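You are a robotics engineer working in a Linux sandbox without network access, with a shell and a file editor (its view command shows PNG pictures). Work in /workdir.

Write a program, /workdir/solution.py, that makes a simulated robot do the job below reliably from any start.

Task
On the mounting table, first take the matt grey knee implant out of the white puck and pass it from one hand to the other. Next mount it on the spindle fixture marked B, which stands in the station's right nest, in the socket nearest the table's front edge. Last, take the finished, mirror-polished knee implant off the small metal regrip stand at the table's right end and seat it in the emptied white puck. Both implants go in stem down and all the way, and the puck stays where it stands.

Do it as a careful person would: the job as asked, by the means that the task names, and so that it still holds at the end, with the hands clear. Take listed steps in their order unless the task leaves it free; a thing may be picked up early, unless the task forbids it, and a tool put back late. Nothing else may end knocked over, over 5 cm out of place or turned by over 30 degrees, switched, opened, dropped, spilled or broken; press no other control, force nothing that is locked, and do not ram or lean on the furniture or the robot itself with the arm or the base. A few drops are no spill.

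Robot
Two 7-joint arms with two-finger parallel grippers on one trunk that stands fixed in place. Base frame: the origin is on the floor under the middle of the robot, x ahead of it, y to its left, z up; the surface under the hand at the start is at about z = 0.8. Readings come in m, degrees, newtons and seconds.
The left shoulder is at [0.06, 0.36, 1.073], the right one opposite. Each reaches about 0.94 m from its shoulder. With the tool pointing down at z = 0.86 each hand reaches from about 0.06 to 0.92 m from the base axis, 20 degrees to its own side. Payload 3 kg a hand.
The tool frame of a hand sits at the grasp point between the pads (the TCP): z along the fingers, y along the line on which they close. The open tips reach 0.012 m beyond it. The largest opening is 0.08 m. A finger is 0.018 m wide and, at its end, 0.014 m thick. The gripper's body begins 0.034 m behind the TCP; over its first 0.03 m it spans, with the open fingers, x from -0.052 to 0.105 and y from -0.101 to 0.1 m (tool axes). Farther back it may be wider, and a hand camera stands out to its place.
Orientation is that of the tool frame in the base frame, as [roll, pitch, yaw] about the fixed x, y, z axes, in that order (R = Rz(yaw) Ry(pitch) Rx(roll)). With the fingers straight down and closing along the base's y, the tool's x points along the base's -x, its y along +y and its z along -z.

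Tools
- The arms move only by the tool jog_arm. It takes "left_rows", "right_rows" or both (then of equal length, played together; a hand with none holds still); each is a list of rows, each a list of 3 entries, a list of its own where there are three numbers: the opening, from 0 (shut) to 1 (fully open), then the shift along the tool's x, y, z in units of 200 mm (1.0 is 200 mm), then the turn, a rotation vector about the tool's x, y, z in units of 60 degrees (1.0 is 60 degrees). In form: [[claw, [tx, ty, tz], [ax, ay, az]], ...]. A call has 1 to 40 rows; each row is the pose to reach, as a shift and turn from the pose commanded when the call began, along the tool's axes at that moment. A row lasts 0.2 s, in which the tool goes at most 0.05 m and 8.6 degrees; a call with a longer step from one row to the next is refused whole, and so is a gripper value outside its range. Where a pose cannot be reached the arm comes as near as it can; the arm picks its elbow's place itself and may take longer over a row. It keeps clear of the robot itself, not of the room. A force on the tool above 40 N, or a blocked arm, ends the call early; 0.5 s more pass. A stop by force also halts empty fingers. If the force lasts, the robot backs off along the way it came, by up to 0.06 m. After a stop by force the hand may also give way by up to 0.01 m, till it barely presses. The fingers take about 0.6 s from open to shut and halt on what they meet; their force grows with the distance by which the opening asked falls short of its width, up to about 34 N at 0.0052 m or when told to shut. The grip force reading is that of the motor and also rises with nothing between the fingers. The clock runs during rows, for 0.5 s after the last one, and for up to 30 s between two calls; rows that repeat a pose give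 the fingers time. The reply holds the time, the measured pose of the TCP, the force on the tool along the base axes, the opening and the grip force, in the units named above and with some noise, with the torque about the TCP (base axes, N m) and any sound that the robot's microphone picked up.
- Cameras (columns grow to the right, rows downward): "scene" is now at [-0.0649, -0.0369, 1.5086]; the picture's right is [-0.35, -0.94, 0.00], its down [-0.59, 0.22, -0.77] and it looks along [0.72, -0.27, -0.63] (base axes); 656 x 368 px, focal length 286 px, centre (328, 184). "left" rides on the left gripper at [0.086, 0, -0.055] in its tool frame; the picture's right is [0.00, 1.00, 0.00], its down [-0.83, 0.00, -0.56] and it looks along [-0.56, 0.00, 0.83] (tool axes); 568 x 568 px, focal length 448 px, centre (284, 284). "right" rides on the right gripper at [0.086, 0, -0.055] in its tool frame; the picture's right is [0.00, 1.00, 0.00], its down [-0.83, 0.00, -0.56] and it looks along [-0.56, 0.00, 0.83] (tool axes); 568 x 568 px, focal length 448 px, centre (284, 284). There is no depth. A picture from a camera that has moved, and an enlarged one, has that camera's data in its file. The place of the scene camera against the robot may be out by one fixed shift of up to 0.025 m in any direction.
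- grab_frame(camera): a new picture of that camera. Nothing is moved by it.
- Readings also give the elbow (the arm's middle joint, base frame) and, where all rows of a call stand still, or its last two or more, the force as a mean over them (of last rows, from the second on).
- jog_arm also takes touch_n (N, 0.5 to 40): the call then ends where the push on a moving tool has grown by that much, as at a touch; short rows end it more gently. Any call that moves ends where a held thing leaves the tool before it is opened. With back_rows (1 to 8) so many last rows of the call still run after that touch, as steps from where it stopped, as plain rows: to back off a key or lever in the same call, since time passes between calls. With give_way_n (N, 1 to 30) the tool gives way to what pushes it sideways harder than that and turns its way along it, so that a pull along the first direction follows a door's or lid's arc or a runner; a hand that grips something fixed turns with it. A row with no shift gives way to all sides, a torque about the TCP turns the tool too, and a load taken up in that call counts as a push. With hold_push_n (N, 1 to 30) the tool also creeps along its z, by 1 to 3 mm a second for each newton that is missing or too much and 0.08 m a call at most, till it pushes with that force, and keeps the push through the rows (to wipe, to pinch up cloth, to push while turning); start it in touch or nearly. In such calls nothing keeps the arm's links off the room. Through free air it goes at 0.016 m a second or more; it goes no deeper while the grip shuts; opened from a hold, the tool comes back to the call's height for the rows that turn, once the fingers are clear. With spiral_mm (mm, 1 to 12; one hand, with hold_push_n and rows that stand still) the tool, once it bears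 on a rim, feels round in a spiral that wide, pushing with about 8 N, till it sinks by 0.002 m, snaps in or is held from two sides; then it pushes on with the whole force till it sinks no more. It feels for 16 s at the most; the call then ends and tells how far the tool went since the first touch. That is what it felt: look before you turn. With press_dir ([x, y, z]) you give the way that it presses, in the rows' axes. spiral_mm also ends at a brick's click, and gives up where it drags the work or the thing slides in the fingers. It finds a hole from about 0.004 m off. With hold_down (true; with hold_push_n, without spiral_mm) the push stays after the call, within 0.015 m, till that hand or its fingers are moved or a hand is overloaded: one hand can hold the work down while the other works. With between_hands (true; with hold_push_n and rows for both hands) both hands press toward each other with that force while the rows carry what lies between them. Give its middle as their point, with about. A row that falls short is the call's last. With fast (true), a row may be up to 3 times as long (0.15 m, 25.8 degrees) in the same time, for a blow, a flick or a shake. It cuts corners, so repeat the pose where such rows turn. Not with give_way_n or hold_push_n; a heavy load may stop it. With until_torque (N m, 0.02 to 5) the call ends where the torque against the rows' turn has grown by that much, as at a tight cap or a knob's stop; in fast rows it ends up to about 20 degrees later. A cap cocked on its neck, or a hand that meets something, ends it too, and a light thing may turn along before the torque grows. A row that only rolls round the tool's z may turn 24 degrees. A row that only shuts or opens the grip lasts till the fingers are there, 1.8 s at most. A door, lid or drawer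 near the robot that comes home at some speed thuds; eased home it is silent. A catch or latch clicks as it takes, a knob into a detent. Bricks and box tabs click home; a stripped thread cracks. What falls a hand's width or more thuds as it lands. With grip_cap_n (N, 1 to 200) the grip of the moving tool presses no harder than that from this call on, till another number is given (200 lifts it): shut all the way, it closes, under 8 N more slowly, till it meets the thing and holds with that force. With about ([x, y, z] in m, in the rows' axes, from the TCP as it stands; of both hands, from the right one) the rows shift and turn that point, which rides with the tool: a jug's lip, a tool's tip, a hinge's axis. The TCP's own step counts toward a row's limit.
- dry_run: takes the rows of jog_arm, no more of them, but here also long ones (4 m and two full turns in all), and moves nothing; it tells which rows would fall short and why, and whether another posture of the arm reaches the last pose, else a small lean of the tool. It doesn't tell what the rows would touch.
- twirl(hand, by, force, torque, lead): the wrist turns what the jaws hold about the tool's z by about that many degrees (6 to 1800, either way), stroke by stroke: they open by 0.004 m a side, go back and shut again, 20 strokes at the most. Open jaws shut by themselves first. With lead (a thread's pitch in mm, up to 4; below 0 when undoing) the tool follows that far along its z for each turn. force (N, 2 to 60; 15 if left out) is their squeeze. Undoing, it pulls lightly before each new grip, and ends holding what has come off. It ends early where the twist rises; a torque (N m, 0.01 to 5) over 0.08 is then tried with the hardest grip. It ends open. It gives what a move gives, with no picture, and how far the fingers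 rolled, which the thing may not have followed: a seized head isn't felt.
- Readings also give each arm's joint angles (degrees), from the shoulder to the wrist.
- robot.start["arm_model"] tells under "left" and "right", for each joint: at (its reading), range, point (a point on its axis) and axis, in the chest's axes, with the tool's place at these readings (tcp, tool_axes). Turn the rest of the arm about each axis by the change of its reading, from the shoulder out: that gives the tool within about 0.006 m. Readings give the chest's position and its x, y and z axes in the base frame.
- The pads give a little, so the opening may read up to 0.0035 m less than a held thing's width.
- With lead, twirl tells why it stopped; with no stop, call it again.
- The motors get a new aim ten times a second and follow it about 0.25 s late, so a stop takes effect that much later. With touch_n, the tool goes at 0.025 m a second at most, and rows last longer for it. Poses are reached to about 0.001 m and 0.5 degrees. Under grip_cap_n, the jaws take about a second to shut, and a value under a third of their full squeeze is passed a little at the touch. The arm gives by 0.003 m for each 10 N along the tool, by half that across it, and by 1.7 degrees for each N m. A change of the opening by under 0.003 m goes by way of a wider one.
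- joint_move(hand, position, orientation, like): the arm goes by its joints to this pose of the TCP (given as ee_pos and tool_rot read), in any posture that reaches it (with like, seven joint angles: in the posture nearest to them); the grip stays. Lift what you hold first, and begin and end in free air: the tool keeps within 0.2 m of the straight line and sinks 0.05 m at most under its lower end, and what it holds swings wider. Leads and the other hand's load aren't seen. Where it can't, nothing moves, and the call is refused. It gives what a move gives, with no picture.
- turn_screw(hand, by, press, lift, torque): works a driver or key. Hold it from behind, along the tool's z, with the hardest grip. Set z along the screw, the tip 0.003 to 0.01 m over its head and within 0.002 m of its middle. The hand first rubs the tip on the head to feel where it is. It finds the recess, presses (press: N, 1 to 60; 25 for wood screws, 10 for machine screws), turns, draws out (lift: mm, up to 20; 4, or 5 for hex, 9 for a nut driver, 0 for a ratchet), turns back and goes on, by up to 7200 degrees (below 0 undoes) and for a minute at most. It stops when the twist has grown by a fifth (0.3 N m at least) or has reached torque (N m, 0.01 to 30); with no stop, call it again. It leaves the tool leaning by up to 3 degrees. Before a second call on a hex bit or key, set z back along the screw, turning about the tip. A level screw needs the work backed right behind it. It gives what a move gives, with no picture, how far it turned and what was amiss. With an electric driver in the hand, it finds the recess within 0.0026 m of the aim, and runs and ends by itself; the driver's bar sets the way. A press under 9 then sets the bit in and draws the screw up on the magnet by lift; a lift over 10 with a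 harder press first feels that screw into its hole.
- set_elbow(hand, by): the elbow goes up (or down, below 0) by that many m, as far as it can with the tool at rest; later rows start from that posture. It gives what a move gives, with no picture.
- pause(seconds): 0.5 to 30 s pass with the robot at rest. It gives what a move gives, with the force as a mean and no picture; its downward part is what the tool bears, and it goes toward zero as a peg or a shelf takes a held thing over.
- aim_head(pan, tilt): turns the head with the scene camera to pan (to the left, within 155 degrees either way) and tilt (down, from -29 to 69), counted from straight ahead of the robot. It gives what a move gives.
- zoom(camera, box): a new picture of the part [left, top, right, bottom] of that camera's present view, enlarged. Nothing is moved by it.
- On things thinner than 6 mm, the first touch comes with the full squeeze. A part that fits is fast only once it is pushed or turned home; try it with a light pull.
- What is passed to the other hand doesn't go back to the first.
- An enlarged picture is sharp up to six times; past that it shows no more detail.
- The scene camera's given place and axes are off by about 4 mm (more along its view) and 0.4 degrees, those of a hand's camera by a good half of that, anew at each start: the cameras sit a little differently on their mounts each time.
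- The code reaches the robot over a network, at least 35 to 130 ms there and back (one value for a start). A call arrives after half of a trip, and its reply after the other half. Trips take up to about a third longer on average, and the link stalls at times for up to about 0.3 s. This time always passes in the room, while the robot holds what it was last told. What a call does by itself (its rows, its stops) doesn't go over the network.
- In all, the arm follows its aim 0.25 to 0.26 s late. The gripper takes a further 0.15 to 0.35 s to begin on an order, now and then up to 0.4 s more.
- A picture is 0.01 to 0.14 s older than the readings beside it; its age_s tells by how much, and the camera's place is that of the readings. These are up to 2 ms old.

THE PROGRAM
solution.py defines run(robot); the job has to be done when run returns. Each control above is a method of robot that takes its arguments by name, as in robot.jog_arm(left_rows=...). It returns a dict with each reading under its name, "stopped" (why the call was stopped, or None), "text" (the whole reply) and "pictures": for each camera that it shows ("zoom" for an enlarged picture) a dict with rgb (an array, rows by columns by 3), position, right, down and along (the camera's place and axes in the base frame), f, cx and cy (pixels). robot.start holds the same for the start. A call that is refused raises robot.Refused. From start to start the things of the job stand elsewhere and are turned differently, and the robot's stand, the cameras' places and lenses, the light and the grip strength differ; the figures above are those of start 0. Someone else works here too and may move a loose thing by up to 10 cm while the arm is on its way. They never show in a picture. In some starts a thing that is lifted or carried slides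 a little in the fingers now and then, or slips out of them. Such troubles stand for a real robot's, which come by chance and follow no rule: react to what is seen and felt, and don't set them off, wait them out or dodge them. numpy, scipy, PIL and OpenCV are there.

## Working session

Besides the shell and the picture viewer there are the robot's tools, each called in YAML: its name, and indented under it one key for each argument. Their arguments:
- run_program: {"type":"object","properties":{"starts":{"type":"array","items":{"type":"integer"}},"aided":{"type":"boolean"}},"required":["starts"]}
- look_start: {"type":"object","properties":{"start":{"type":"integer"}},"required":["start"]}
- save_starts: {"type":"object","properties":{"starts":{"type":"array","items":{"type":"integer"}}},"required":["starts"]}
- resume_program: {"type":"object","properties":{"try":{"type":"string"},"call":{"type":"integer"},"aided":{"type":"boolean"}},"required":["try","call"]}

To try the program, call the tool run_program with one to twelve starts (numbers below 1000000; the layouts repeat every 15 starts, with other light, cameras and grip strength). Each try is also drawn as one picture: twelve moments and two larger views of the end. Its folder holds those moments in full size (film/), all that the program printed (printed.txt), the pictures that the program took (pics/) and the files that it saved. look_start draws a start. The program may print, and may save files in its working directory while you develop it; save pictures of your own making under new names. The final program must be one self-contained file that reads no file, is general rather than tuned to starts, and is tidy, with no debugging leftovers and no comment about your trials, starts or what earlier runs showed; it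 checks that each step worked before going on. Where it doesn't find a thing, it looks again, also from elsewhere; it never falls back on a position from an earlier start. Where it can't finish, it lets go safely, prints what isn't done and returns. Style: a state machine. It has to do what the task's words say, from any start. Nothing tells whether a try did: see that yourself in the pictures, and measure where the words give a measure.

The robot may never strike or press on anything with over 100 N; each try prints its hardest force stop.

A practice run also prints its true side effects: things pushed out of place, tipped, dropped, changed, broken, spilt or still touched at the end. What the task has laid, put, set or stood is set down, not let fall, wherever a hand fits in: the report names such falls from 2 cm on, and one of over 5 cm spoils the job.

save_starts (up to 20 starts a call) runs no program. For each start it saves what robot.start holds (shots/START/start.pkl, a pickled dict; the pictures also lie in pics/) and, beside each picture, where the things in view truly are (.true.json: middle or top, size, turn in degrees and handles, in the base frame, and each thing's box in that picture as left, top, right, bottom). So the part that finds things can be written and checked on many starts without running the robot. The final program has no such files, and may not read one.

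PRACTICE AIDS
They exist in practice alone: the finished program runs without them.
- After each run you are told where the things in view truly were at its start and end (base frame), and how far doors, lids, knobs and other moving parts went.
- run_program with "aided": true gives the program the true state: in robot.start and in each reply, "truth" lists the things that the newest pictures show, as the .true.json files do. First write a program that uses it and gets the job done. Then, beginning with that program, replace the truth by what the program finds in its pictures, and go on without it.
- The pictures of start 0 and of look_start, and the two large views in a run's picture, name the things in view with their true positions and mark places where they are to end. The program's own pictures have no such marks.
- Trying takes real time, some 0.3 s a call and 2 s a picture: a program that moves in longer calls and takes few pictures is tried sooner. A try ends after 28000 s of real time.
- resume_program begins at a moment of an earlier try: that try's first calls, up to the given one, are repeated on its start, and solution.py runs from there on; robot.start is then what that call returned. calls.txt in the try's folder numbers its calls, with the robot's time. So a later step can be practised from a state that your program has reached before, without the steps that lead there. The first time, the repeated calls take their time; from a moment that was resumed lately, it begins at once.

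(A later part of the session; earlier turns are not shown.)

View /workdir/tmp/m_scene.png

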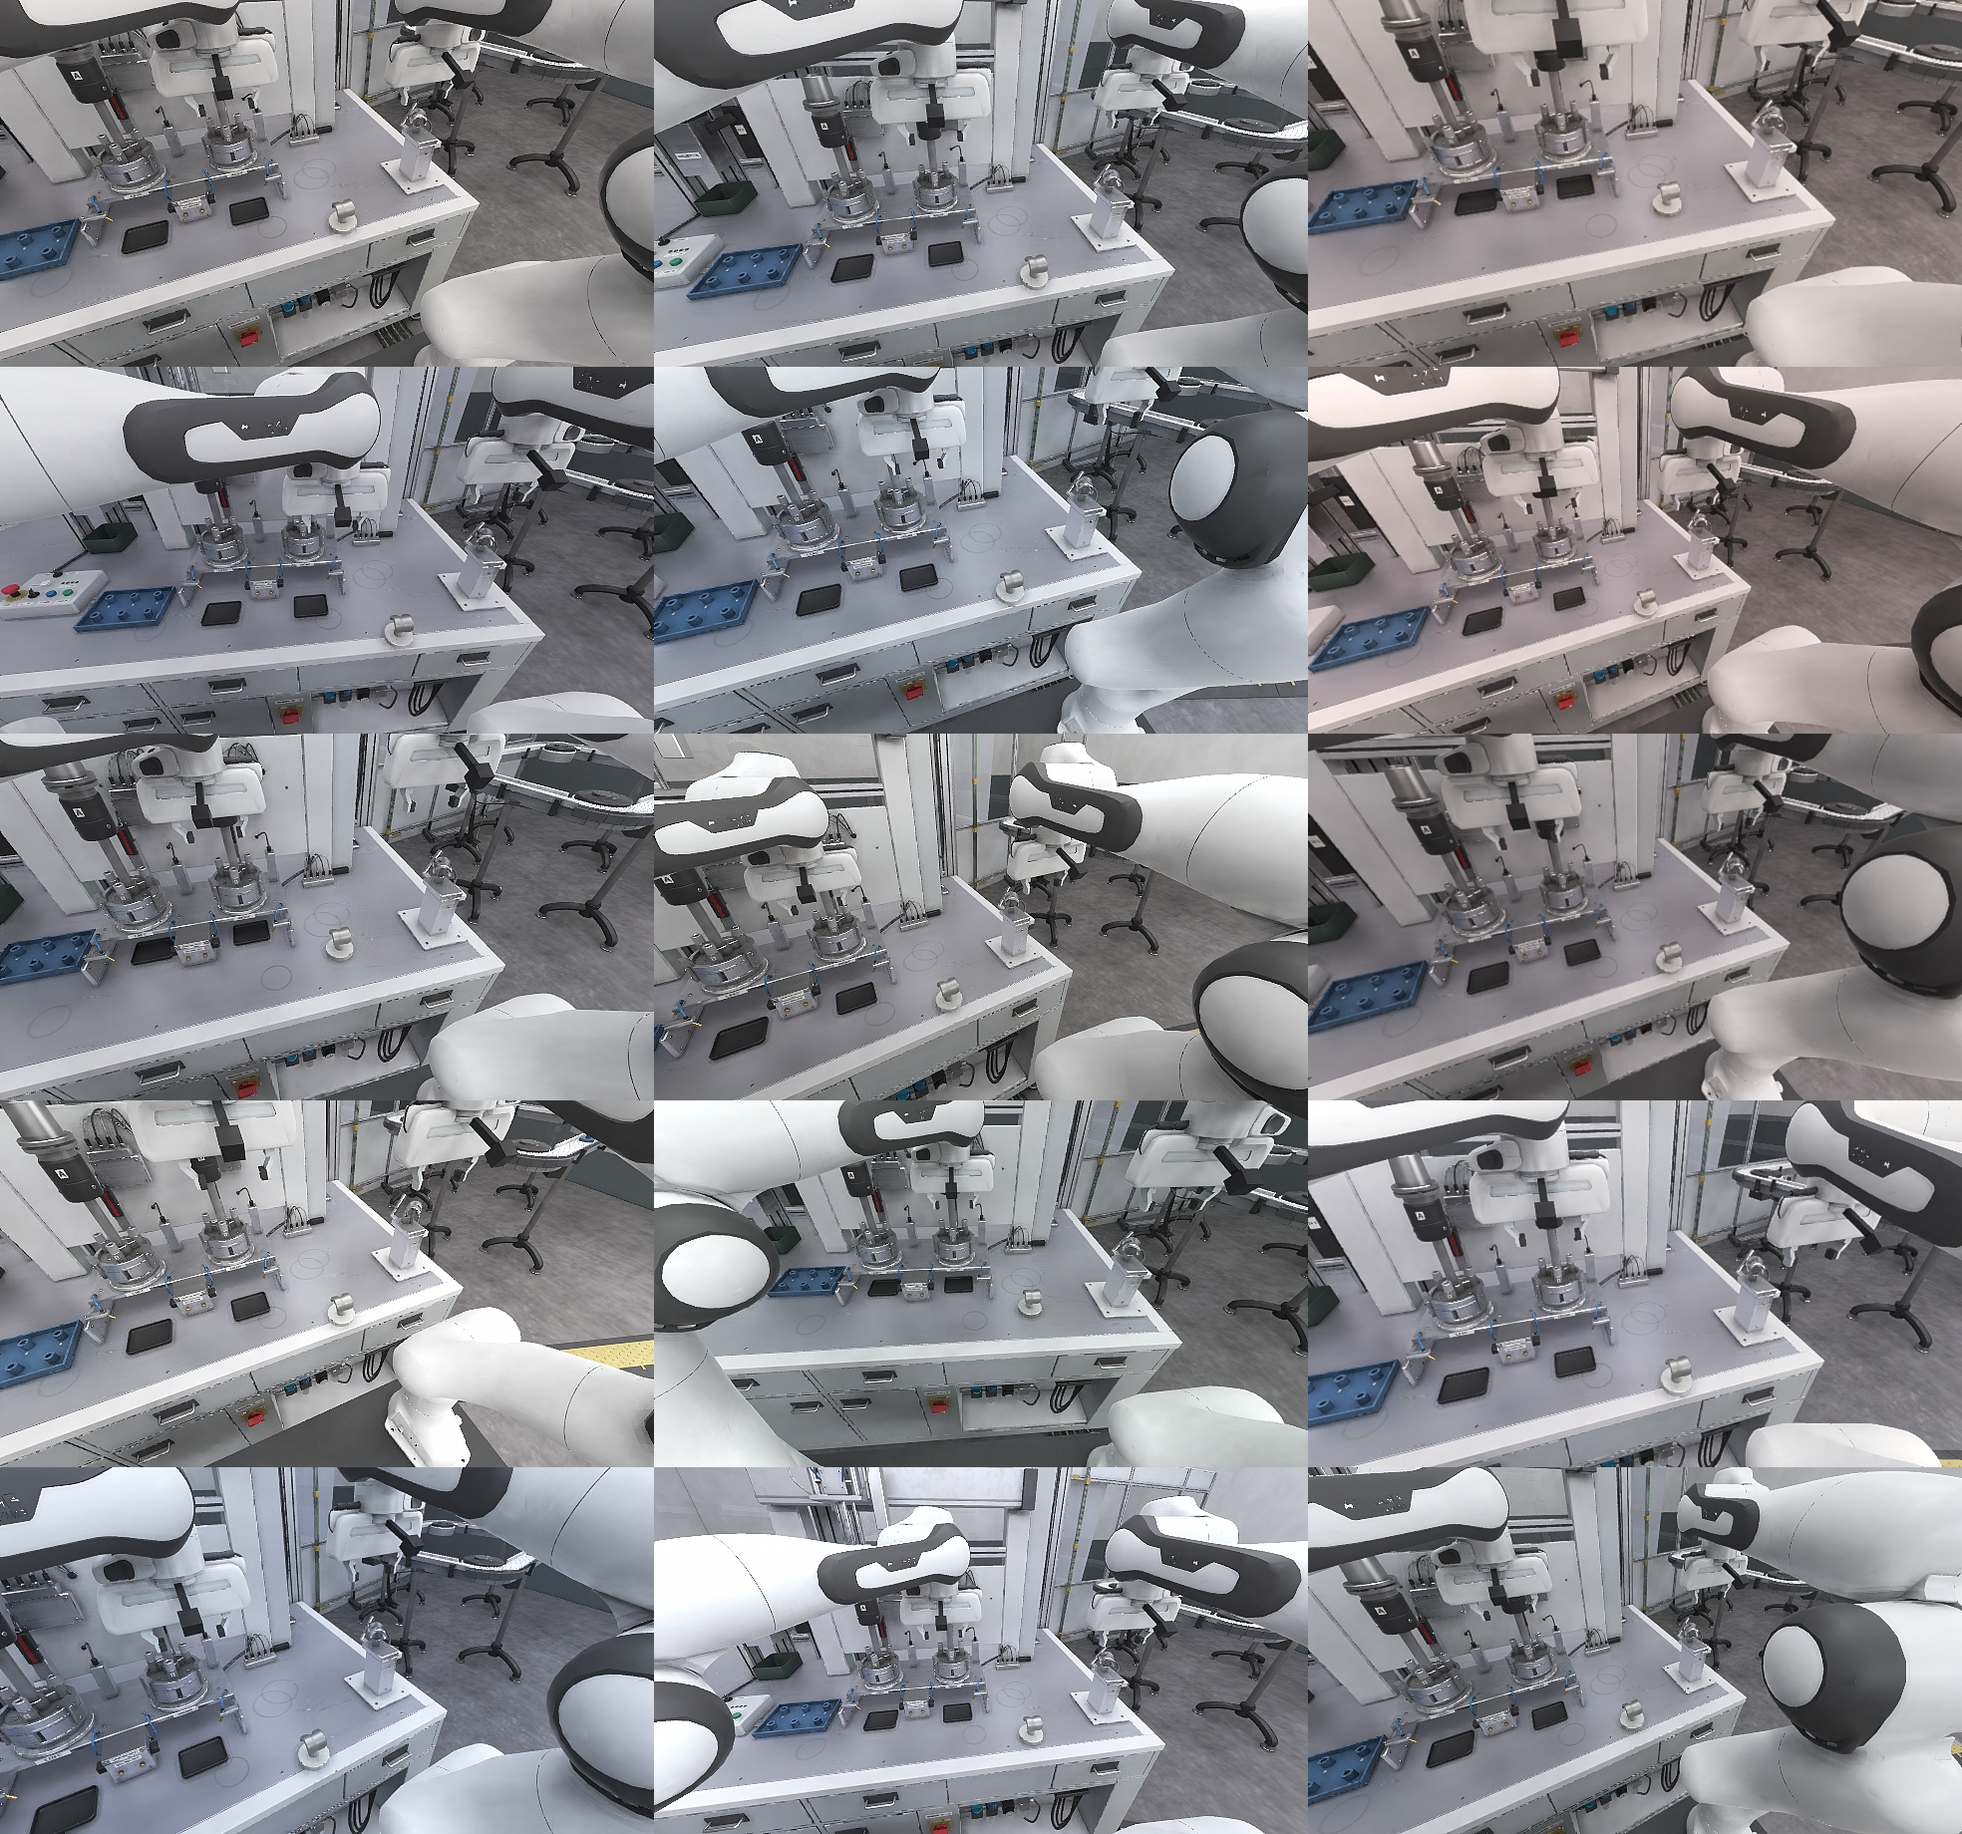

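View /workdir/tmp/m_right.png

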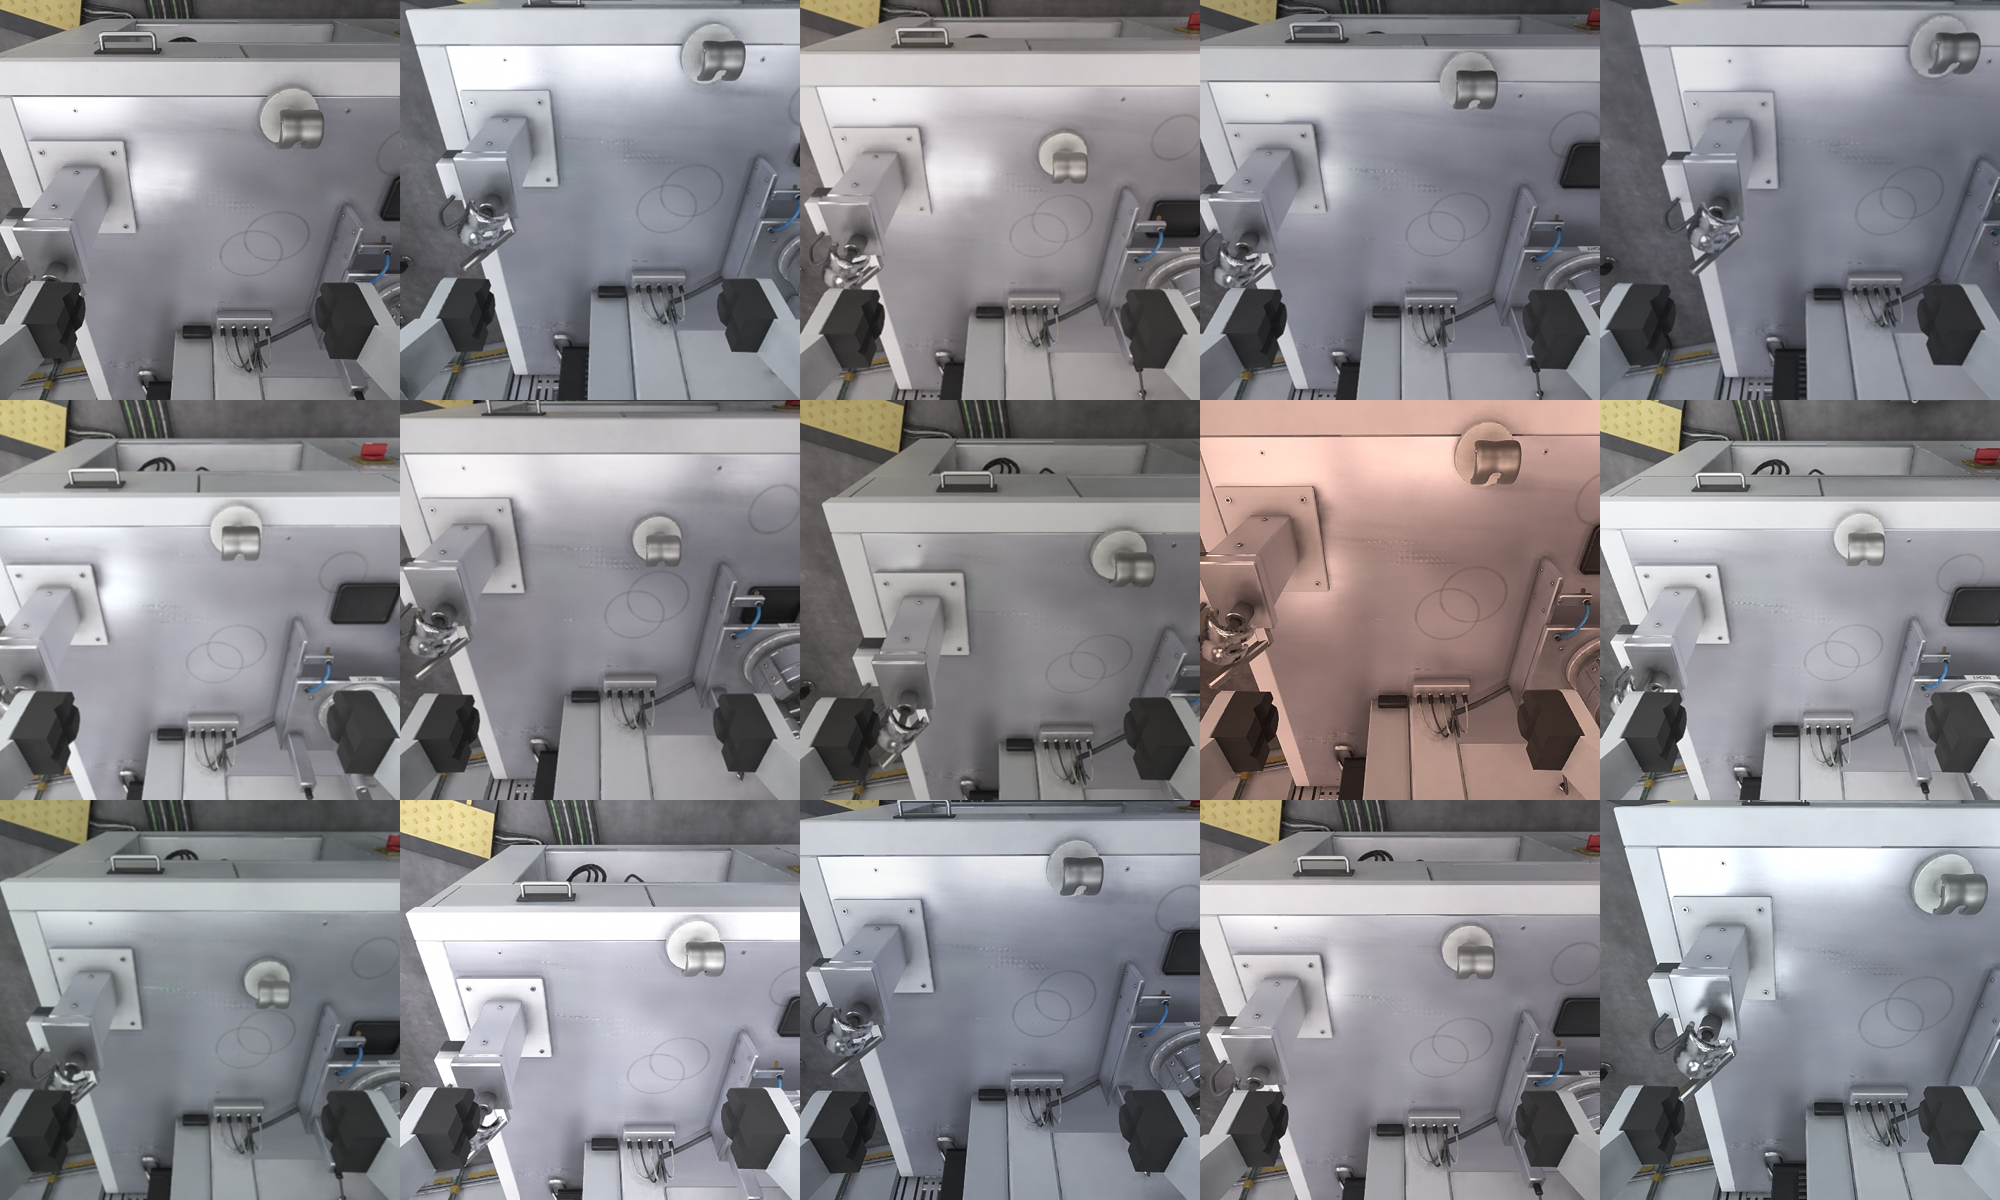

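look_start:
  start: 9

```text
clock: 0.0
left_ee_pos: [0.3306, -0.0592, 1.3451]
left_tool_rot: [180.0, 0.0, 180.0]
left_wrist_force: [0.1, 0.7, 0.2]
left_moment: [-0.01, 0.01, 0.01]
left_finger_gap: 0.08
left_finger_force: 0.0
left_joint angles: [50.7, -5.7, 5.9, 84.3, 0.6, 101.4, 56.7]
left_elbow: [0.081, 0.3142, 1.3987]
right_ee_pos: [0.2634, -0.4076, 1.3121]
right_tool_rot: [-180.0, 0.0, -180.0]
right_wrist_force: [-0.7, 0.0, -0.4]
right_moment: [0.03, 0.0, 0.0]
right_finger_gap: 0.0801
right_finger_force: 0.0
right_joint angles: [1.6, -56.7, -6.0, 127.3, -5.3, 109.2, -3.4]
right_elbow: [-0.1572, -0.3742, 1.3168]
chest position: [-0.0, -0.0001, 1.0731]
chest axes: [[1.0, -0.0002, 0.0], [0.0002, 1.0, 0.0], [0.0, 0.0, 1.0]]
head pan, tilt: [-23.4, 43.8]
pictures: runs/002_start9/pics/000_scene.png, runs/002_start9/pics/000_right.png, runs/002_start9/pics/000_left.png
```

```bash
cd /workdir; cat > solution.py <<'EOF'
import numpy as np
def run(robot):
    print(robot.start.get('truth'))
    r = robot.zoom(camera='scene', box=[395,85,455,145])
    print(r['text'])
    r = robot.zoom(camera='scene', box=[315,185,375,245])
    r = robot.zoom(camera='scene', box=[190,100,280,190])
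    r = robot.zoom(camera='right', box=[360,110,480,230])
    r = robot.zoom(camera='left', box=[220,380,390,550])
    print({k:(v if k!='rgb' else v.shape) for k,v in r['pictures']['zoom'].items()})
EOF
```

```text
(no output)
```

run_program:
  starts: [0]
  aided: true

```text
start 0: the program ran to its end; ended at 1 s after 5 calls; force stops 0; side effects: none; picture: runs/003_start0/film.png
truly, at the start (base frame, m): matt knee implant middle [0.53, -0.3, 0.859], turned -90.0 degrees; fixture B socket 1 top [0.845, -0.01, 1.03], turned -110.0 degrees; polished knee implant middle [0.695, -0.65, 1.029], turned -30.0 degrees; white puck socket top [0.53, -0.3, 0.82], turned -90.0 degrees; spindle fixture middle [0.9, -0.01, 1.19], turned -90.0 degrees
truly, at the end (base frame, m): matt knee implant middle [0.53, -0.3, 0.859], turned -90.0 degrees; fixture B socket 1 top [0.845, -0.01, 1.03], turned -110.0 degrees; polished knee implant middle [0.695, -0.65, 1.029], turned -30.0 degrees; white puck socket top [0.53, -0.3, 0.82], turned -90.0 degrees; spindle fixture middle [0.9, -0.01, 1.19], turned -90.0 degrees
[{'name': 'matt knee implant', 'centre': [0.53, -0.3, 0.859], 'size': [0.06, 0.057, 0.078], 'yaw': -90.0, 'tilt': 0, 'foot_top_z': [0.82, 0.898]}, {'name': 'fixture B socket 1', 'top': [0.845, -0.01, 1.03], 'size': [0.014, 0.014], 'yaw': -110.0}, {'name': 'polished knee implant', 'centre': [0.695, -0.65, 1.029], 'size': [0.06, 0.057, 0.078], 'yaw': -30.0, 'tilt': 0, 'foot_top_z': [0.99, 1.068]}, {'name': 'white puck socket', 'top': [0.53, -0.3, 0.82], 'size': [0.014, 0.014], 'yaw': -90.0}, {'name': 'spindle fixture', 'centre': [0.9, -0.01, 1.19], 'size': [0.136, 0.136, 0.42], 'yaw': -90.0, 'tilt': 0, 'foot_top_z': [0.98, 1.4]}]
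6.13 times; it has an f, cx and cy of its own
{'position': array([ 0.3985, -0.03  ,  1.3341]), 'right': array([ 0.e+00,  1.e+00, -6.e-04]), 'down': array([8.273e-01, 4.000e-04, 5.618e-01]), 'along': array([ 5.618e-01, -5.000e-04, -8.273e-01]), 'f': 1495.1, 'cx': 213.8, 'cy': -320.8, 'age_s': 0.069, 'rgb': (568, 568, 3)}
```

```bash
cd /workdir; ls -R runs/003_start0; cat runs/003_start0/calls.txt
```

```text
runs/003_start0:
calls.txt
film
film.png
pics
printed.txt
solution.py

runs/003_start0/film:
00_0s.png
01_0s.png
02_0s.png
03_0s.png
04_0s.png
05_0s.png
06_1s.png
07_1s.png
08_1s.png
09_1s.png
10_1s.png
11_1s.png

runs/003_start0/pics:
000_left.json
000_left.png
000_right.json
000_right.png
000_scene.json
000_scene.png
001_zoom.json
001_zoom.png
002_zoom.json
002_zoom.png
003_zoom.json
003_zoom.png
004_zoom.json
004_zoom.png
005_zoom.json
005_zoom.png
1 0.1 s zoom
2 0.2 s zoom
3 0.4 s zoom
4 0.6 s zoom
5 0.7 s zoom
```

View /workdir/runs/002_start9/pics/000_scene.png

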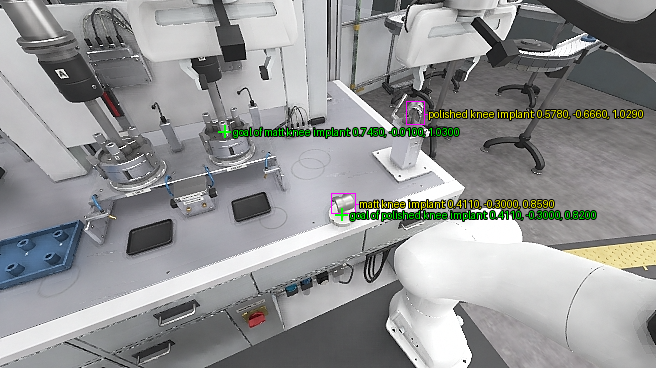

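View /workdir/runs/003_start0/film.png

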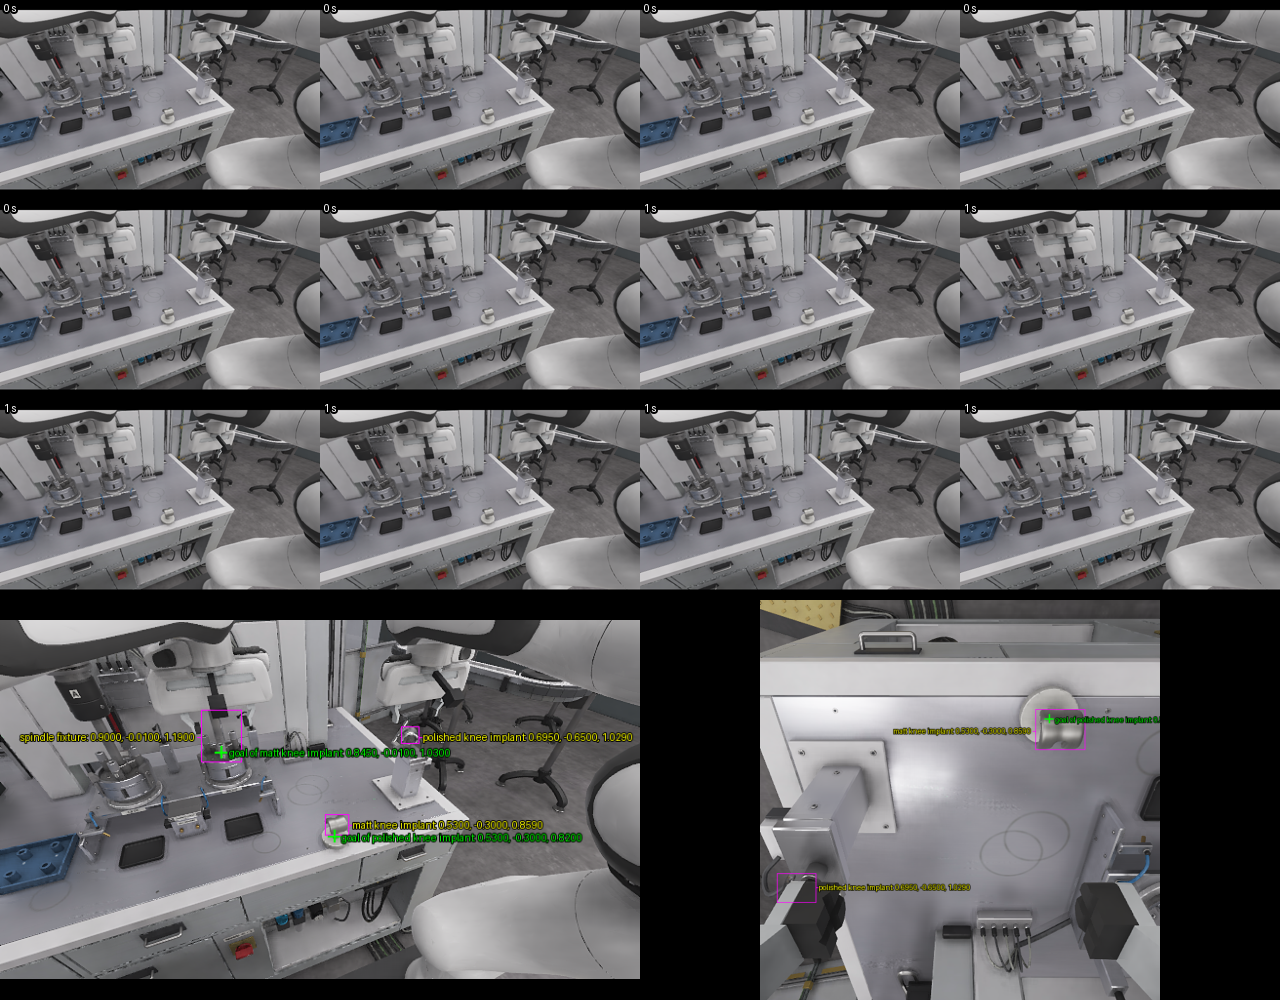

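```bash
cd /workdir; cat > mont.py <<'EOF'
import sys,glob
from PIL import Image, ImageDraw
def mont(files,out,cols=3,w=None):
    ims=[Image.open(f).convert('RGB') for f in files]
    if w: ims=[i.resize((w,int(i.height*w/i.width)),Image.LANCZOS) for i in ims]
    W=max(i.width for i in ims);H=max(i.height for i in ims)
    rows=(len(ims)+cols-1)//cols
    M=Image.new('RGB',(W*cols,H*rows))
    for k,i in enumerate(ims):
        d=ImageDraw.Draw(i); d.text((3,3),'/'.join(files[k].split('/')[-3:]).replace('/pics',''),fill=(255,255,0))
        M.paste(i,((k%cols)*W,(k//cols)*H))
    M.save(out)
if __name__=='__main__':
    out=sys.argv[1];cols=int(sys.argv[2]);w=int(sys.argv[3])
    mont(sys.argv[4:],out,cols,w or None)
EOF
python3 mont.py tmp/a.png 3 0 runs/003_start0/pics/00[1-5]_zoom.png
```

```text
(no output)
```

View /workdir/tmp/a.png

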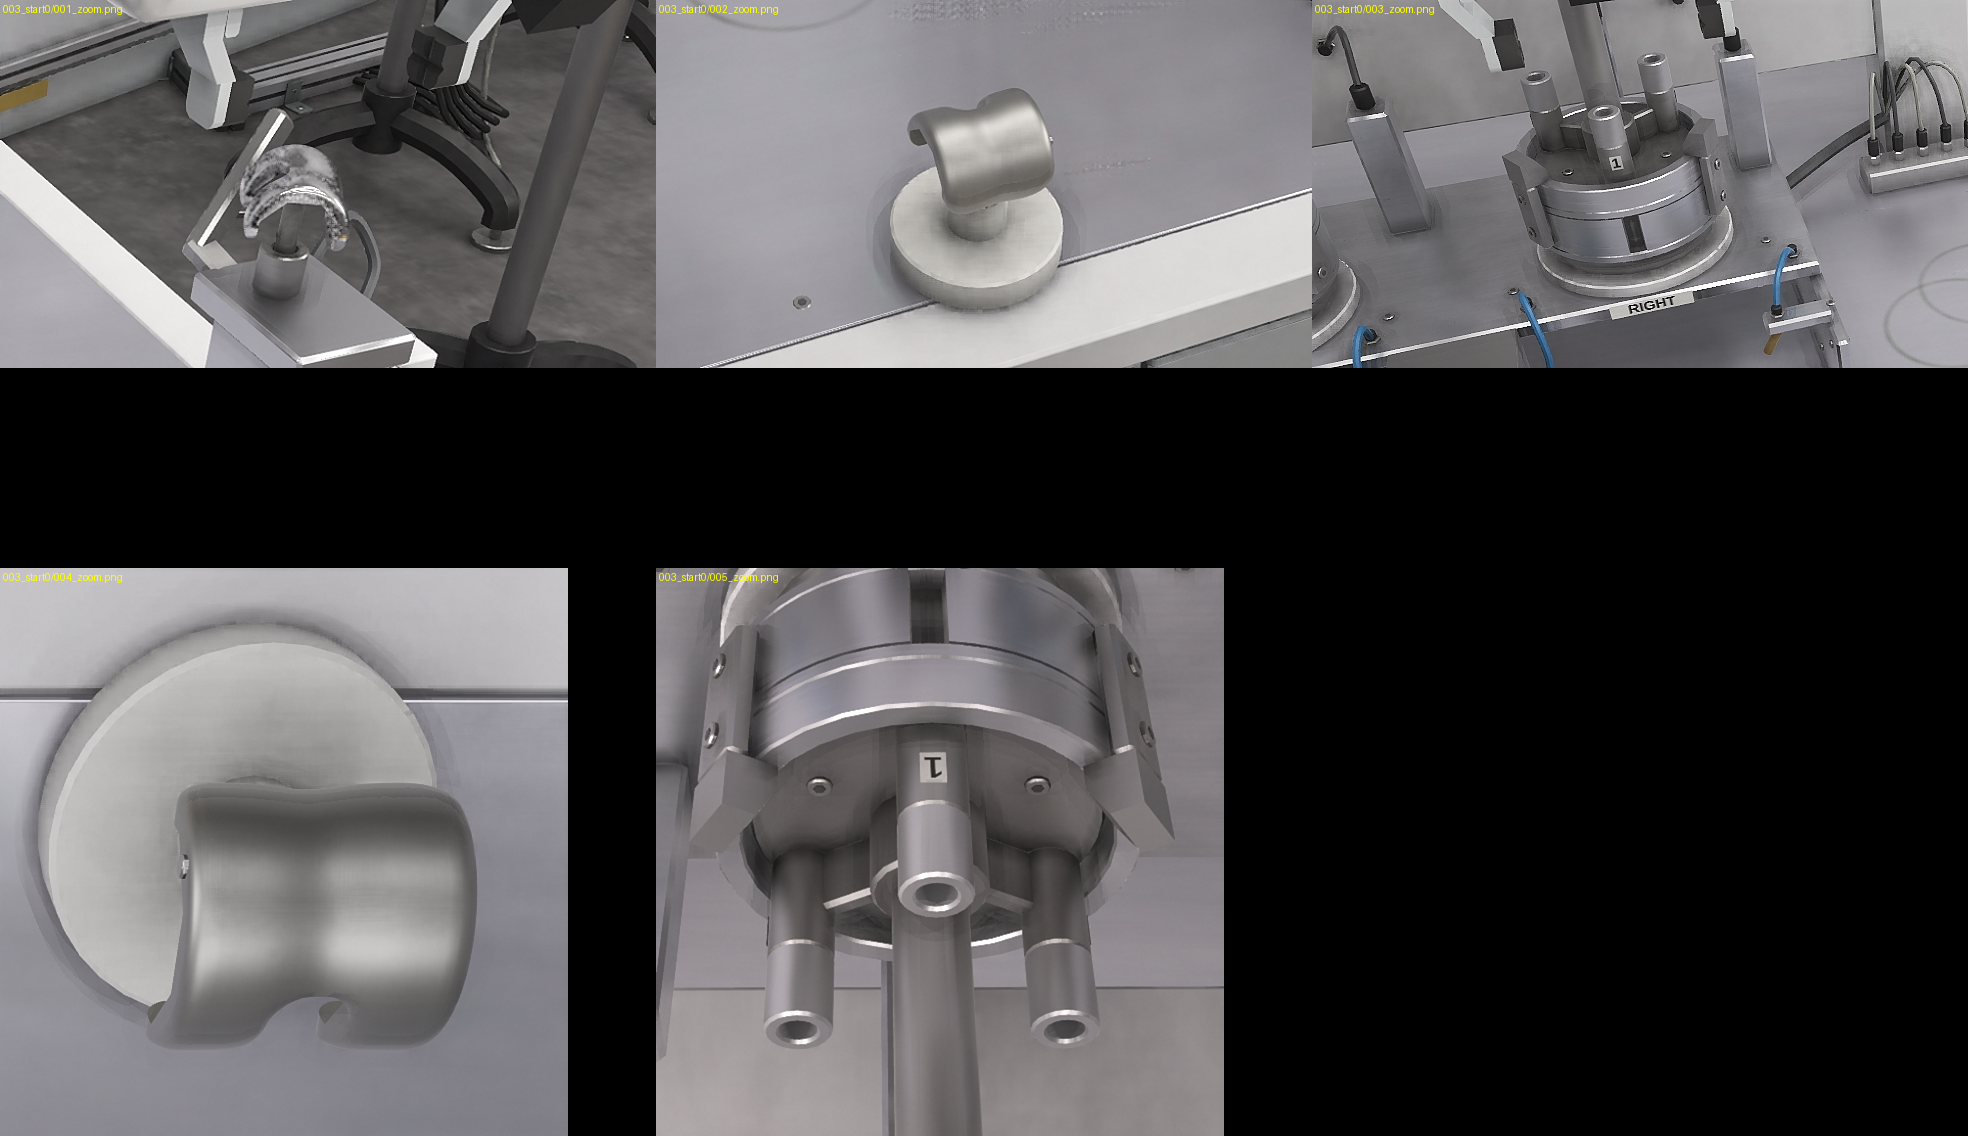

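```bash
cd /workdir; cat > util.py <<'EOF'
import json,pickle,numpy as np,cv2
from PIL import Image
def load(png):
    d=json.load(open(png[:-4]+'.json'))
    for k in ('position','right','down','along'): d[k]=np.array(d[k],float)
    d['rgb']=np.array(Image.open(png).convert('RGB'))
    return d
def proj(p,P):
    P=np.asarray(P,float)-p['position']
    z=P@p['along']
    return np.stack([p['cx']+p['f']*(P@p['right'])/z,p['cy']+p['f']*(P@p['down'])/z],-1)
def ray(p,uv):
    uv=np.asarray(uv,float)
    d=p['along']+((uv[...,0:1]-p['cx'])/p['f'])*p['right']+((uv[...,1:2]-p['cy'])/p['f'])*p['down']
    return d/np.linalg.norm(d,axis=-1,keepdims=True)
def onz(p,uv,z):
    d=ray(p,uv); t=(z-p['position'][2])/d[...,2:3]
    return p['position']+t*d
def tri(obs):
    A=np.zeros((3,3));b=np.zeros(3)
    for p,uv in obs:
        d=ray(p,uv);M=np.eye(3)-np.outer(d,d);A+=M;b+=M@p['position']
    X=np.linalg.solve(A,b)
    return X,[np.round(proj(p,X)-uv,1) for p,uv in obs]
def ortho(p,z,x0,x1,y0,y1,res=0.001):
    xs=np.arange(x1,x0,-res);ys=np.arange(y1,y0,-res)
    X,Y=np.meshgrid(xs,ys,indexing='ij')
    uv=proj(p,np.stack([X,Y,np.full_like(X,z)],-1)).astype(np.float32)-0.5
    return cv2.remap(p['rgb'],uv[...,0],uv[...,1],cv2.INTER_LINEAR)
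EOF
python3 -c "
from util import *
p=load('runs/003_start0/pics/000_right.png')
print(onz(p,[300,88],0.8),onz(p,[300,137],0.8),onz(p,[20,138],0.8), onz(p,[130,568],0.8),onz(p,[100,568],0.8))
print('stand base',onz(p,[42,201],0.81),onz(p,[177,201],0.81),onz(p,[192,331],0.81))
s=load('runs/003_start0/pics/003_zoom.png');l=load('runs/003_start0/pics/005_zoom.png')
print('sock1',tri([(s,np.array([1603-1312,114])),(l,np.array([936-656,894-568]))]))
print('sock2',tri([(s,np.array([1536-1312,77])),(l,np.array([1065-656,1029-568]))]))
print('sock3',tri([(s,np.array([1653-1312,60])),(l,np.array([797-656,1029-568]))]))
"

```

```text
[ 0.44900535 -0.42570713  0.8       ] [ 0.50024638 -0.42467497  0.8       ] [ 0.50139346 -0.73939006  0.8       ] [ 1.52856004 -0.81431932  0.8       ] [ 1.52862697 -0.8867616   0.8       ]
stand base [ 0.57303727 -0.7319493   0.81      ] [ 0.57300895 -0.57053382  0.81      ] [ 0.77530545 -0.57596188  0.81      ]
sock1 (array([ 0.80595154, -0.01451271,  1.07426327]), [array([-5.5, -0.2]), array([-13.5,  -3.1])])
sock2 (array([0.8199768 , 0.02370797, 1.10642845]), [array([-2.5, -1.4]), array([-5.8, -5.2])])
sock3 (array([ 0.90656615, -0.06081316,  1.06312301]), [array([-6.5,  2.8]), array([-17.1,   4.7])])
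```

```bash
cd /workdir; cat > xlib.py <<'EOF'
import numpy as np, cv2, pickle, time
from scipy.spatial.transform import Rotation as Rot
np.set_printoptions(precision=4,suppress=True,linewidth=160)
def unit(v):
    v=np.asarray(v,float); return v/np.linalg.norm(v)
def rpy2R(r): return Rot.from_euler('xyz',r,degrees=True).as_matrix()
def R2rpy(R):
    import warnings
    with warnings.catch_warnings():
        warnings.simplefilter('ignore')
        return Rot.from_matrix(R).as_euler('xyz',degrees=True)
def rot(axis,deg): return Rot.from_rotvec(unit(axis)*np.radians(deg)).as_matrix()
def frame(z,y):
    z=unit(z);y=np.asarray(y,float);y=unit(y-(y@z)*z);return np.column_stack([np.cross(y,z),y,z])
CAM_P=np.array([0.0856,0,-0.0547])
CAM_R=np.array([[0,1,0],[-0.8273,0,-0.5618],[-0.5618,0,0.8273]]).T
def cam_pose(eye,target,right):
    a=unit(np.array(target)-eye); r=np.asarray(right,float); r=unit(r-(r@a)*a); d=np.cross(a,r)
    R=np.column_stack([r,d,a])@CAM_R.T
    R=Rot.from_matrix(R).as_matrix()
    return np.array(eye)-R@CAM_P,R
class Arm:
    def __init__(s,start,hand):
        m=start['arm_model'][hand]
        s.at=np.array(m['at']);s.rng=np.array(m['range'])
        C=np.array(start['chest axes']).T;c=np.array(start['chest position'])
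        s.pt=np.array(m['point'])@C.T+c;s.ax=np.array([unit(a) for a in m['axis']])@C.T
        s.tcp=C@np.array(m['tcp'])+c;s.R0=Rot.from_matrix(C@np.array(m['tool_axes']).T).as_matrix()
    def fk(s,q):
        R=np.eye(3);t=np.zeros(3);P=[];A=[]
        for i in range(7):
            P.append(R@s.pt[i]+t);A.append(R@s.ax[i])
            a=s.ax[i];th=np.radians(q[i]-s.at[i]);K=np.array([[0,-a[2],a[1]],[a[2],0,-a[0]],[-a[1],a[0],0]])
            Ri=np.eye(3)+np.sin(th)*K+(1-np.cos(th))*K@K
            t=R@(s.pt[i]-Ri@s.pt[i])+t;R=R@Ri
        return R@s.tcp+t,R@s.R0,np.array(P),np.array(A)
    def ik(s,p,R,q0,it=80,margin=3,pull=0.0):
        q=np.array(q0,float);mid=s.rng.mean(1);half=(s.rng[:,1]-s.rng[:,0])/2
        for k in range(it):
            pp,RR,P,A=s.fk(q)
            e=np.r_[p-pp,0.3*Rot.from_matrix(R@RR.T).as_rotvec()]
            if np.linalg.norm(e)<1e-4 and (pull==0 or k>it//2): break
            J=np.vstack([np.cross(A,pp-P).T,0.3*A.T])
            Ji=J.T@np.linalg.inv(J@J.T+1e-4*np.eye(6))
            dq=np.degrees(Ji@e)
            if pull and k<=it//2: dq+=(np.eye(7)-Ji@J)@(-pull*((q-mid)/half)**5)
            dq*=min(1,15/max(1e-9,np.abs(dq).max()))
            q=np.clip(q+dq,s.rng[:,0]+margin,s.rng[:,1]-margin)
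        return q,np.linalg.norm(e)
class Bot:
    def __init__(s,robot):
        s.r=robot;s.last=robot.start;s.claw={h:(1.0 if robot.start[h+'_finger_gap']>0.078 else 0.0) for h in('left','right')}
        s.n=0
    def call(s,name,**k):
        r=getattr(s.r,name)(**k);s.n+=1
        if 'left_ee_pos' in r or 'right_ee_pos' in r: s.last={**s.last,**r}
        return r
    def pose(s,h): return np.array(s.last[h+'_ee_pos']),rpy2R(s.last[h+'_tool_rot'])
    def rows(s,h,way,step=0.04,ang=7.0):
        p0,R0=s.pose(h);rows=[];pa,Ra=p0,R0
        for p,R in way:
            R=Ra if R is None else R
            rv=Rot.from_matrix(Ra.T@R).as_rotvec()
            n=int(max(1,np.ceil(np.linalg.norm(p-pa)/step),np.ceil(np.degrees(np.linalg.norm(rv))/ang)))
            for i in range(1,n+1):
                pi=pa+(p-pa)*i/n;Ri=Ra@Rot.from_rotvec(rv*i/n).as_matrix()
                rows.append([s.claw[h],(R0.T@(pi-p0)/0.2).tolist(),(np.degrees(Rot.from_matrix(R0.T@Ri).as_rotvec())/60).tolist()])
            pa,Ra=np.array(p),R
        return rows
    def move(s,h,p,R=None,step=0.04,ang=7.0,hold=0,**k):
        p=np.array(p,float)
        while True:
            rows=s.rows(h,[(p,R)],step,ang);more=len(rows)>40-hold
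            rows=rows[:40-hold];rows+=[rows[-1]]*hold
            r=s.call('jog_arm',**{h+'_rows':rows},**k)
            if r['stopped'] or not more:break
        pp,RR=s.pose(h)
        print(s.n,h,'move',p,'err',np.round((pp-p)*1000,1),'ang',0 if R is None else round(np.degrees(Rot.from_matrix(RR.T@R).magnitude()),1),'F',r[h+'_wrist_force'],'q',r[h+'_joint angles'],r['stopped'] or '')
        return r
    def jmove(s,h,p,R,like=None):
        k={} if like is None else {'like':[float(x) for x in like]}
        try: r=s.call('joint_move',hand=h,position=[float(x) for x in p],orientation=[float(x) for x in R2rpy(R)],**k)
        except s.r.Refused as e:
            print('REFUSED',e);return None
        pp,RR=s.pose(h)
        print(s.n,h,'jmove',p,'err',np.round((pp-p)*1000,1),'q',r[h+'_joint angles'],r['stopped'] or '')
        return r
    def grip(s,h,c,n=2,**k):
        s.claw[h]=c
        r=s.call('jog_arm',**{h+'_rows':[[c,[0,0,0],[0,0,0]]]*n},**k)
        print(s.n,h,'grip',c,'gap',r[h+'_finger_gap'],'f',r[h+'_finger_force'],'F',r[h+'_wrist_force'],'M',r[h+'_moment'],r['stopped'] or '')
        return r
    def pic(s,cam): return s.call('grab_frame',camera=cam)['pictures'][cam]
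    def zoom(s,cam,box): return s.call('zoom',camera=cam,box=[float(b) for b in box])['pictures']['zoom']
    def zoom_at(s,cam,p,P,size):
        d=np.array(P)-p['position'];z=d@p['along'];u=p['cx']+p['f']*(d@p['right'])/z;v=p['cy']+p['f']*(d@p['down'])/z
        H,W=p['rgb'].shape[:2];hh=min(p['f']*size/z/2,H/2);hw=hh*W/H
        u=np.clip(u,hw,W-hw);v=np.clip(v,hh,H-hh)
        return s.zoom(cam,[u-hw,v-hh,u+hw,v+hh])
def truth(r,name):
    for t in r.get('truth',[]):
        if t['name']==name: return t
EOF
cat > x1.py <<'EOF'
def run(robot):
    b=Bot(robot)
    M=np.array([0.53,-0.3,0.86]); 
    r=b.move('right',[0.45,-0.40,1.15])
    print(r['text'], list(r['pictures']), list(r.keys()))
    ra=Arm(robot.start,'right')
    for az,el,d in [(180,80,0.22),(180,45,0.24),(225,35,0.24),(250,35,0.23),(180,15,0.25),(225,15,0.26)]:
        dirv=np.array([np.cos(np.radians(az))*np.cos(np.radians(el)),np.sin(np.radians(az))*np.cos(np.radians(el)),np.sin(np.radians(el))])
        for sgn in (1,-1):
            right=sgn*np.cross([0,0,1],dirv)
            p,R=cam_pose(M+d*dirv,M,right)
            q,e=ra.ik(p,R,b.last['right_joint angles'],pull=5)
            print(az,el,sgn,p,R[:,2],np.round(q),round(e,4))
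EOF
cat xlib.py x1.py > solution.py
```

```text
(no output)
```

run_program:
  starts: [0]
  aided: true

```text
start 0: the program ran to its end; ended at 1 s after 1 calls; force stops 0; side effects: none; picture: runs/004_start0/film.png
truly, at the start (base frame, m): matt knee implant middle [0.53, -0.3, 0.859], turned -90.0 degrees; fixture B socket 1 top [0.845, -0.01, 1.03], turned -110.0 degrees; polished knee implant middle [0.695, -0.65, 1.029], turned -30.0 degrees; white puck socket top [0.53, -0.3, 0.82], turned -90.0 degrees; spindle fixture middle [0.9, -0.01, 1.19], turned -90.0 degrees
truly, at the end (base frame, m): matt knee implant middle [0.53, -0.3, 0.859], turned -90.0 degrees; fixture B socket 1 top [0.845, -0.01, 1.03], turned -110.0 degrees; white puck socket top [0.53, -0.3, 0.82], turned -90.0 degrees; carrier puck middle [0.53, -0.3, 0.823], turned -90.0 degrees; spindle fixture middle [0.9, -0.01, 1.19], turned -90.0 degrees
73.4, -5.3] 
clock: 1.3
left_ee_pos: [0.4839, -0.0298, 1.2793]
left_tool_rot: [-180.0, 0.0, 180.0]
left_wrist_force: [-0.4, -0.1, 0.1]
left_moment: [0.04, -0.03, -0.01]
left_finger_gap: 0.08
left_finger_force: 0.0
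left_joint angles: [38.8, 5.0, 4.1, 81.5, -0.4, 93.5, 42.8]
left_elbow: [0.1426, 0.2854, 1.3834]
right_ee_pos: [0.4461, -0.4013, 1.1484]
right_tool_rot: [-179.9, 0.0, 180.0]
right_wrist_force: [-0.1, 0.7, 0.4]
right_moment: [-0.03, 0.0, 0.01]
right_finger_gap: 0.0799
right_finger_force: 0.1
right_joint angles: [-4.3, -30.8, -1.5, 137.4, -0.8, 73.4, -5.3]
right_elbow: [-0.0332, -0.354, 1.3877]
right joints allow a turn about the tool's z of: [180.0, -260.0]
chest position: [-0.0001, -0.0001, 1.0729]
chest axes: [[1.0, 0.0, 0.0002], [0.0, 1.0, 0.0], [-0.0002, 0.0, 1.0]]
head pan, tilt: [-20.5, 39.4] [] ['stopped', 'text', 'clock', 'left_ee_pos', 'left_tool_rot', 'left_wrist_force', 'left_moment', 'left_finger_gap', 'left_finger_force', 'left_joint angles', 'left_elbow', 'right_ee_pos', 'right_tool_rot', 'right_wrist_force', 'right_moment', 'right_finger_gap', 'right_finger_force', 'right_joint angles', 'right_elbow', "right joints allow a turn about the tool's z of", 'chest position', 'chest axes', 'head pan, tilt', 'truth', 'pictures']
180 80 1 [ 0.4685 -0.3     0.9778] [ 0.6969 -0.     -0.7172] [-38. -25.  62. 154. 138.   2.  72.] 0.0
180 80 -1 [ 0.5475 -0.3     0.9917] [-0.4096  0.     -0.9123] [  0.  10.   6. 116.   2.  79.   6.] 0.0
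180 45 1 [ 0.398  -0.3     0.9354] [ 0.9822 -0.     -0.1877] [-28. -86. 118. 171. 161.  24.  93.] 0.2132
180 45 -1 [ 0.4546 -0.3     0.992 ] [ 0.1877  0.     -0.9822] [  1. -24.   9. 160.   4.  34.   7.] 0.0
225 35 1 [ 0.4288 -0.4012  0.9113] [ 0.707   0.707  -0.0143] [-12.  12. -27. 161.  97.  93.   9.] 0.0
225 35 -1 [ 0.4613 -0.3687  0.977 ] [ 0.2513  0.2513 -0.9347] [ 17. -24. -23. 162.  15.  28. -63.] 0.0
250 35 1 [ 0.4838 -0.4268  0.9055] [ 0.342   0.9396 -0.0143] [-18.  26. -20. 136.  77. 102.  17.] 0.0
250 35 -1 [ 0.4996 -0.3836  0.9712] [ 0.1216  0.334  -0.9347] [ 22. -13. -30. 149.  22.  40. -95.] 0.0
180 15 1 [ 0.3683 -0.3     0.8618] [ 0.9445 -0.      0.3285] [-36.  60.  12. 169. 125. 140. -48.] 0.0
180 15 -1 [ 0.3891 -0.3     0.9393] [ 0.6537 -0.     -0.7568] [ 14. -96.  -1. 171. -16.  37.  22.] 0.407
225 15 1 [ 0.4088 -0.4212  0.8644] [0.6679 0.6679 0.3285] [-23.  41. -21. 148.  91. 124.  -7.] 0.0
225 15 -1 [ 0.4235 -0.4065  0.9419] [ 0.4622  0.4622 -0.7568] [ 35. -37. -57. 171.  29.  13. -94.] 0.0115
```

```bash
cd /workdir; head -3 runs/004_start0/printed.txt; cat > x1.py <<'EOF'
def dirv(az,el): return np.array([np.cos(np.radians(az))*np.cos(np.radians(el)),np.sin(np.radians(az))*np.cos(np.radians(el)),np.sin(np.radians(el))])
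def run(robot):
    b=Bot(robot)
    M=np.array([0.53,-0.3,0.86]); 
    b.move('left',[0.45,0.25,1.25])
    r=b.move('right',[0.45,-0.40,1.15])
    r=b.call('pause',seconds=1); print(r['right_ee_pos'])
    for az,el,d,sgn in [(180,88,0.22,-1),(180,50,0.24,-1),(135,45,0.24,-1),(90,40,0.24,-1),(180,56,0.26,-1),(225,35,0.24,-1),(270,35,0.23,-1),(315,40,0.23,-1),(355,45,0.23,-1),(270,56,0.3,-1)]:
        dv=dirv(az,el)
        right=sgn*np.cross([0,0,1],dv)
        p,R=cam_pose(M+d*dv,M,right)
        b.move('right',p,R,hold=2)
        pic=b.pic('right')
        b.zoom_at('right',pic,M,0.11)
EOF
cat xlib.py x1.py > solution.py
```

```text
1 right move [ 0.45 -0.4   1.15] err [-3.9 -1.3 -1.6] ang 0 F [-0.1, 0.7, 0.4] q [-4.3, -30.8, -1.5, 137.4, -0.8, 73.4, -5.3] 
clock: 1.3
left_ee_pos: [0.4839, -0.0298, 1.2793]
```

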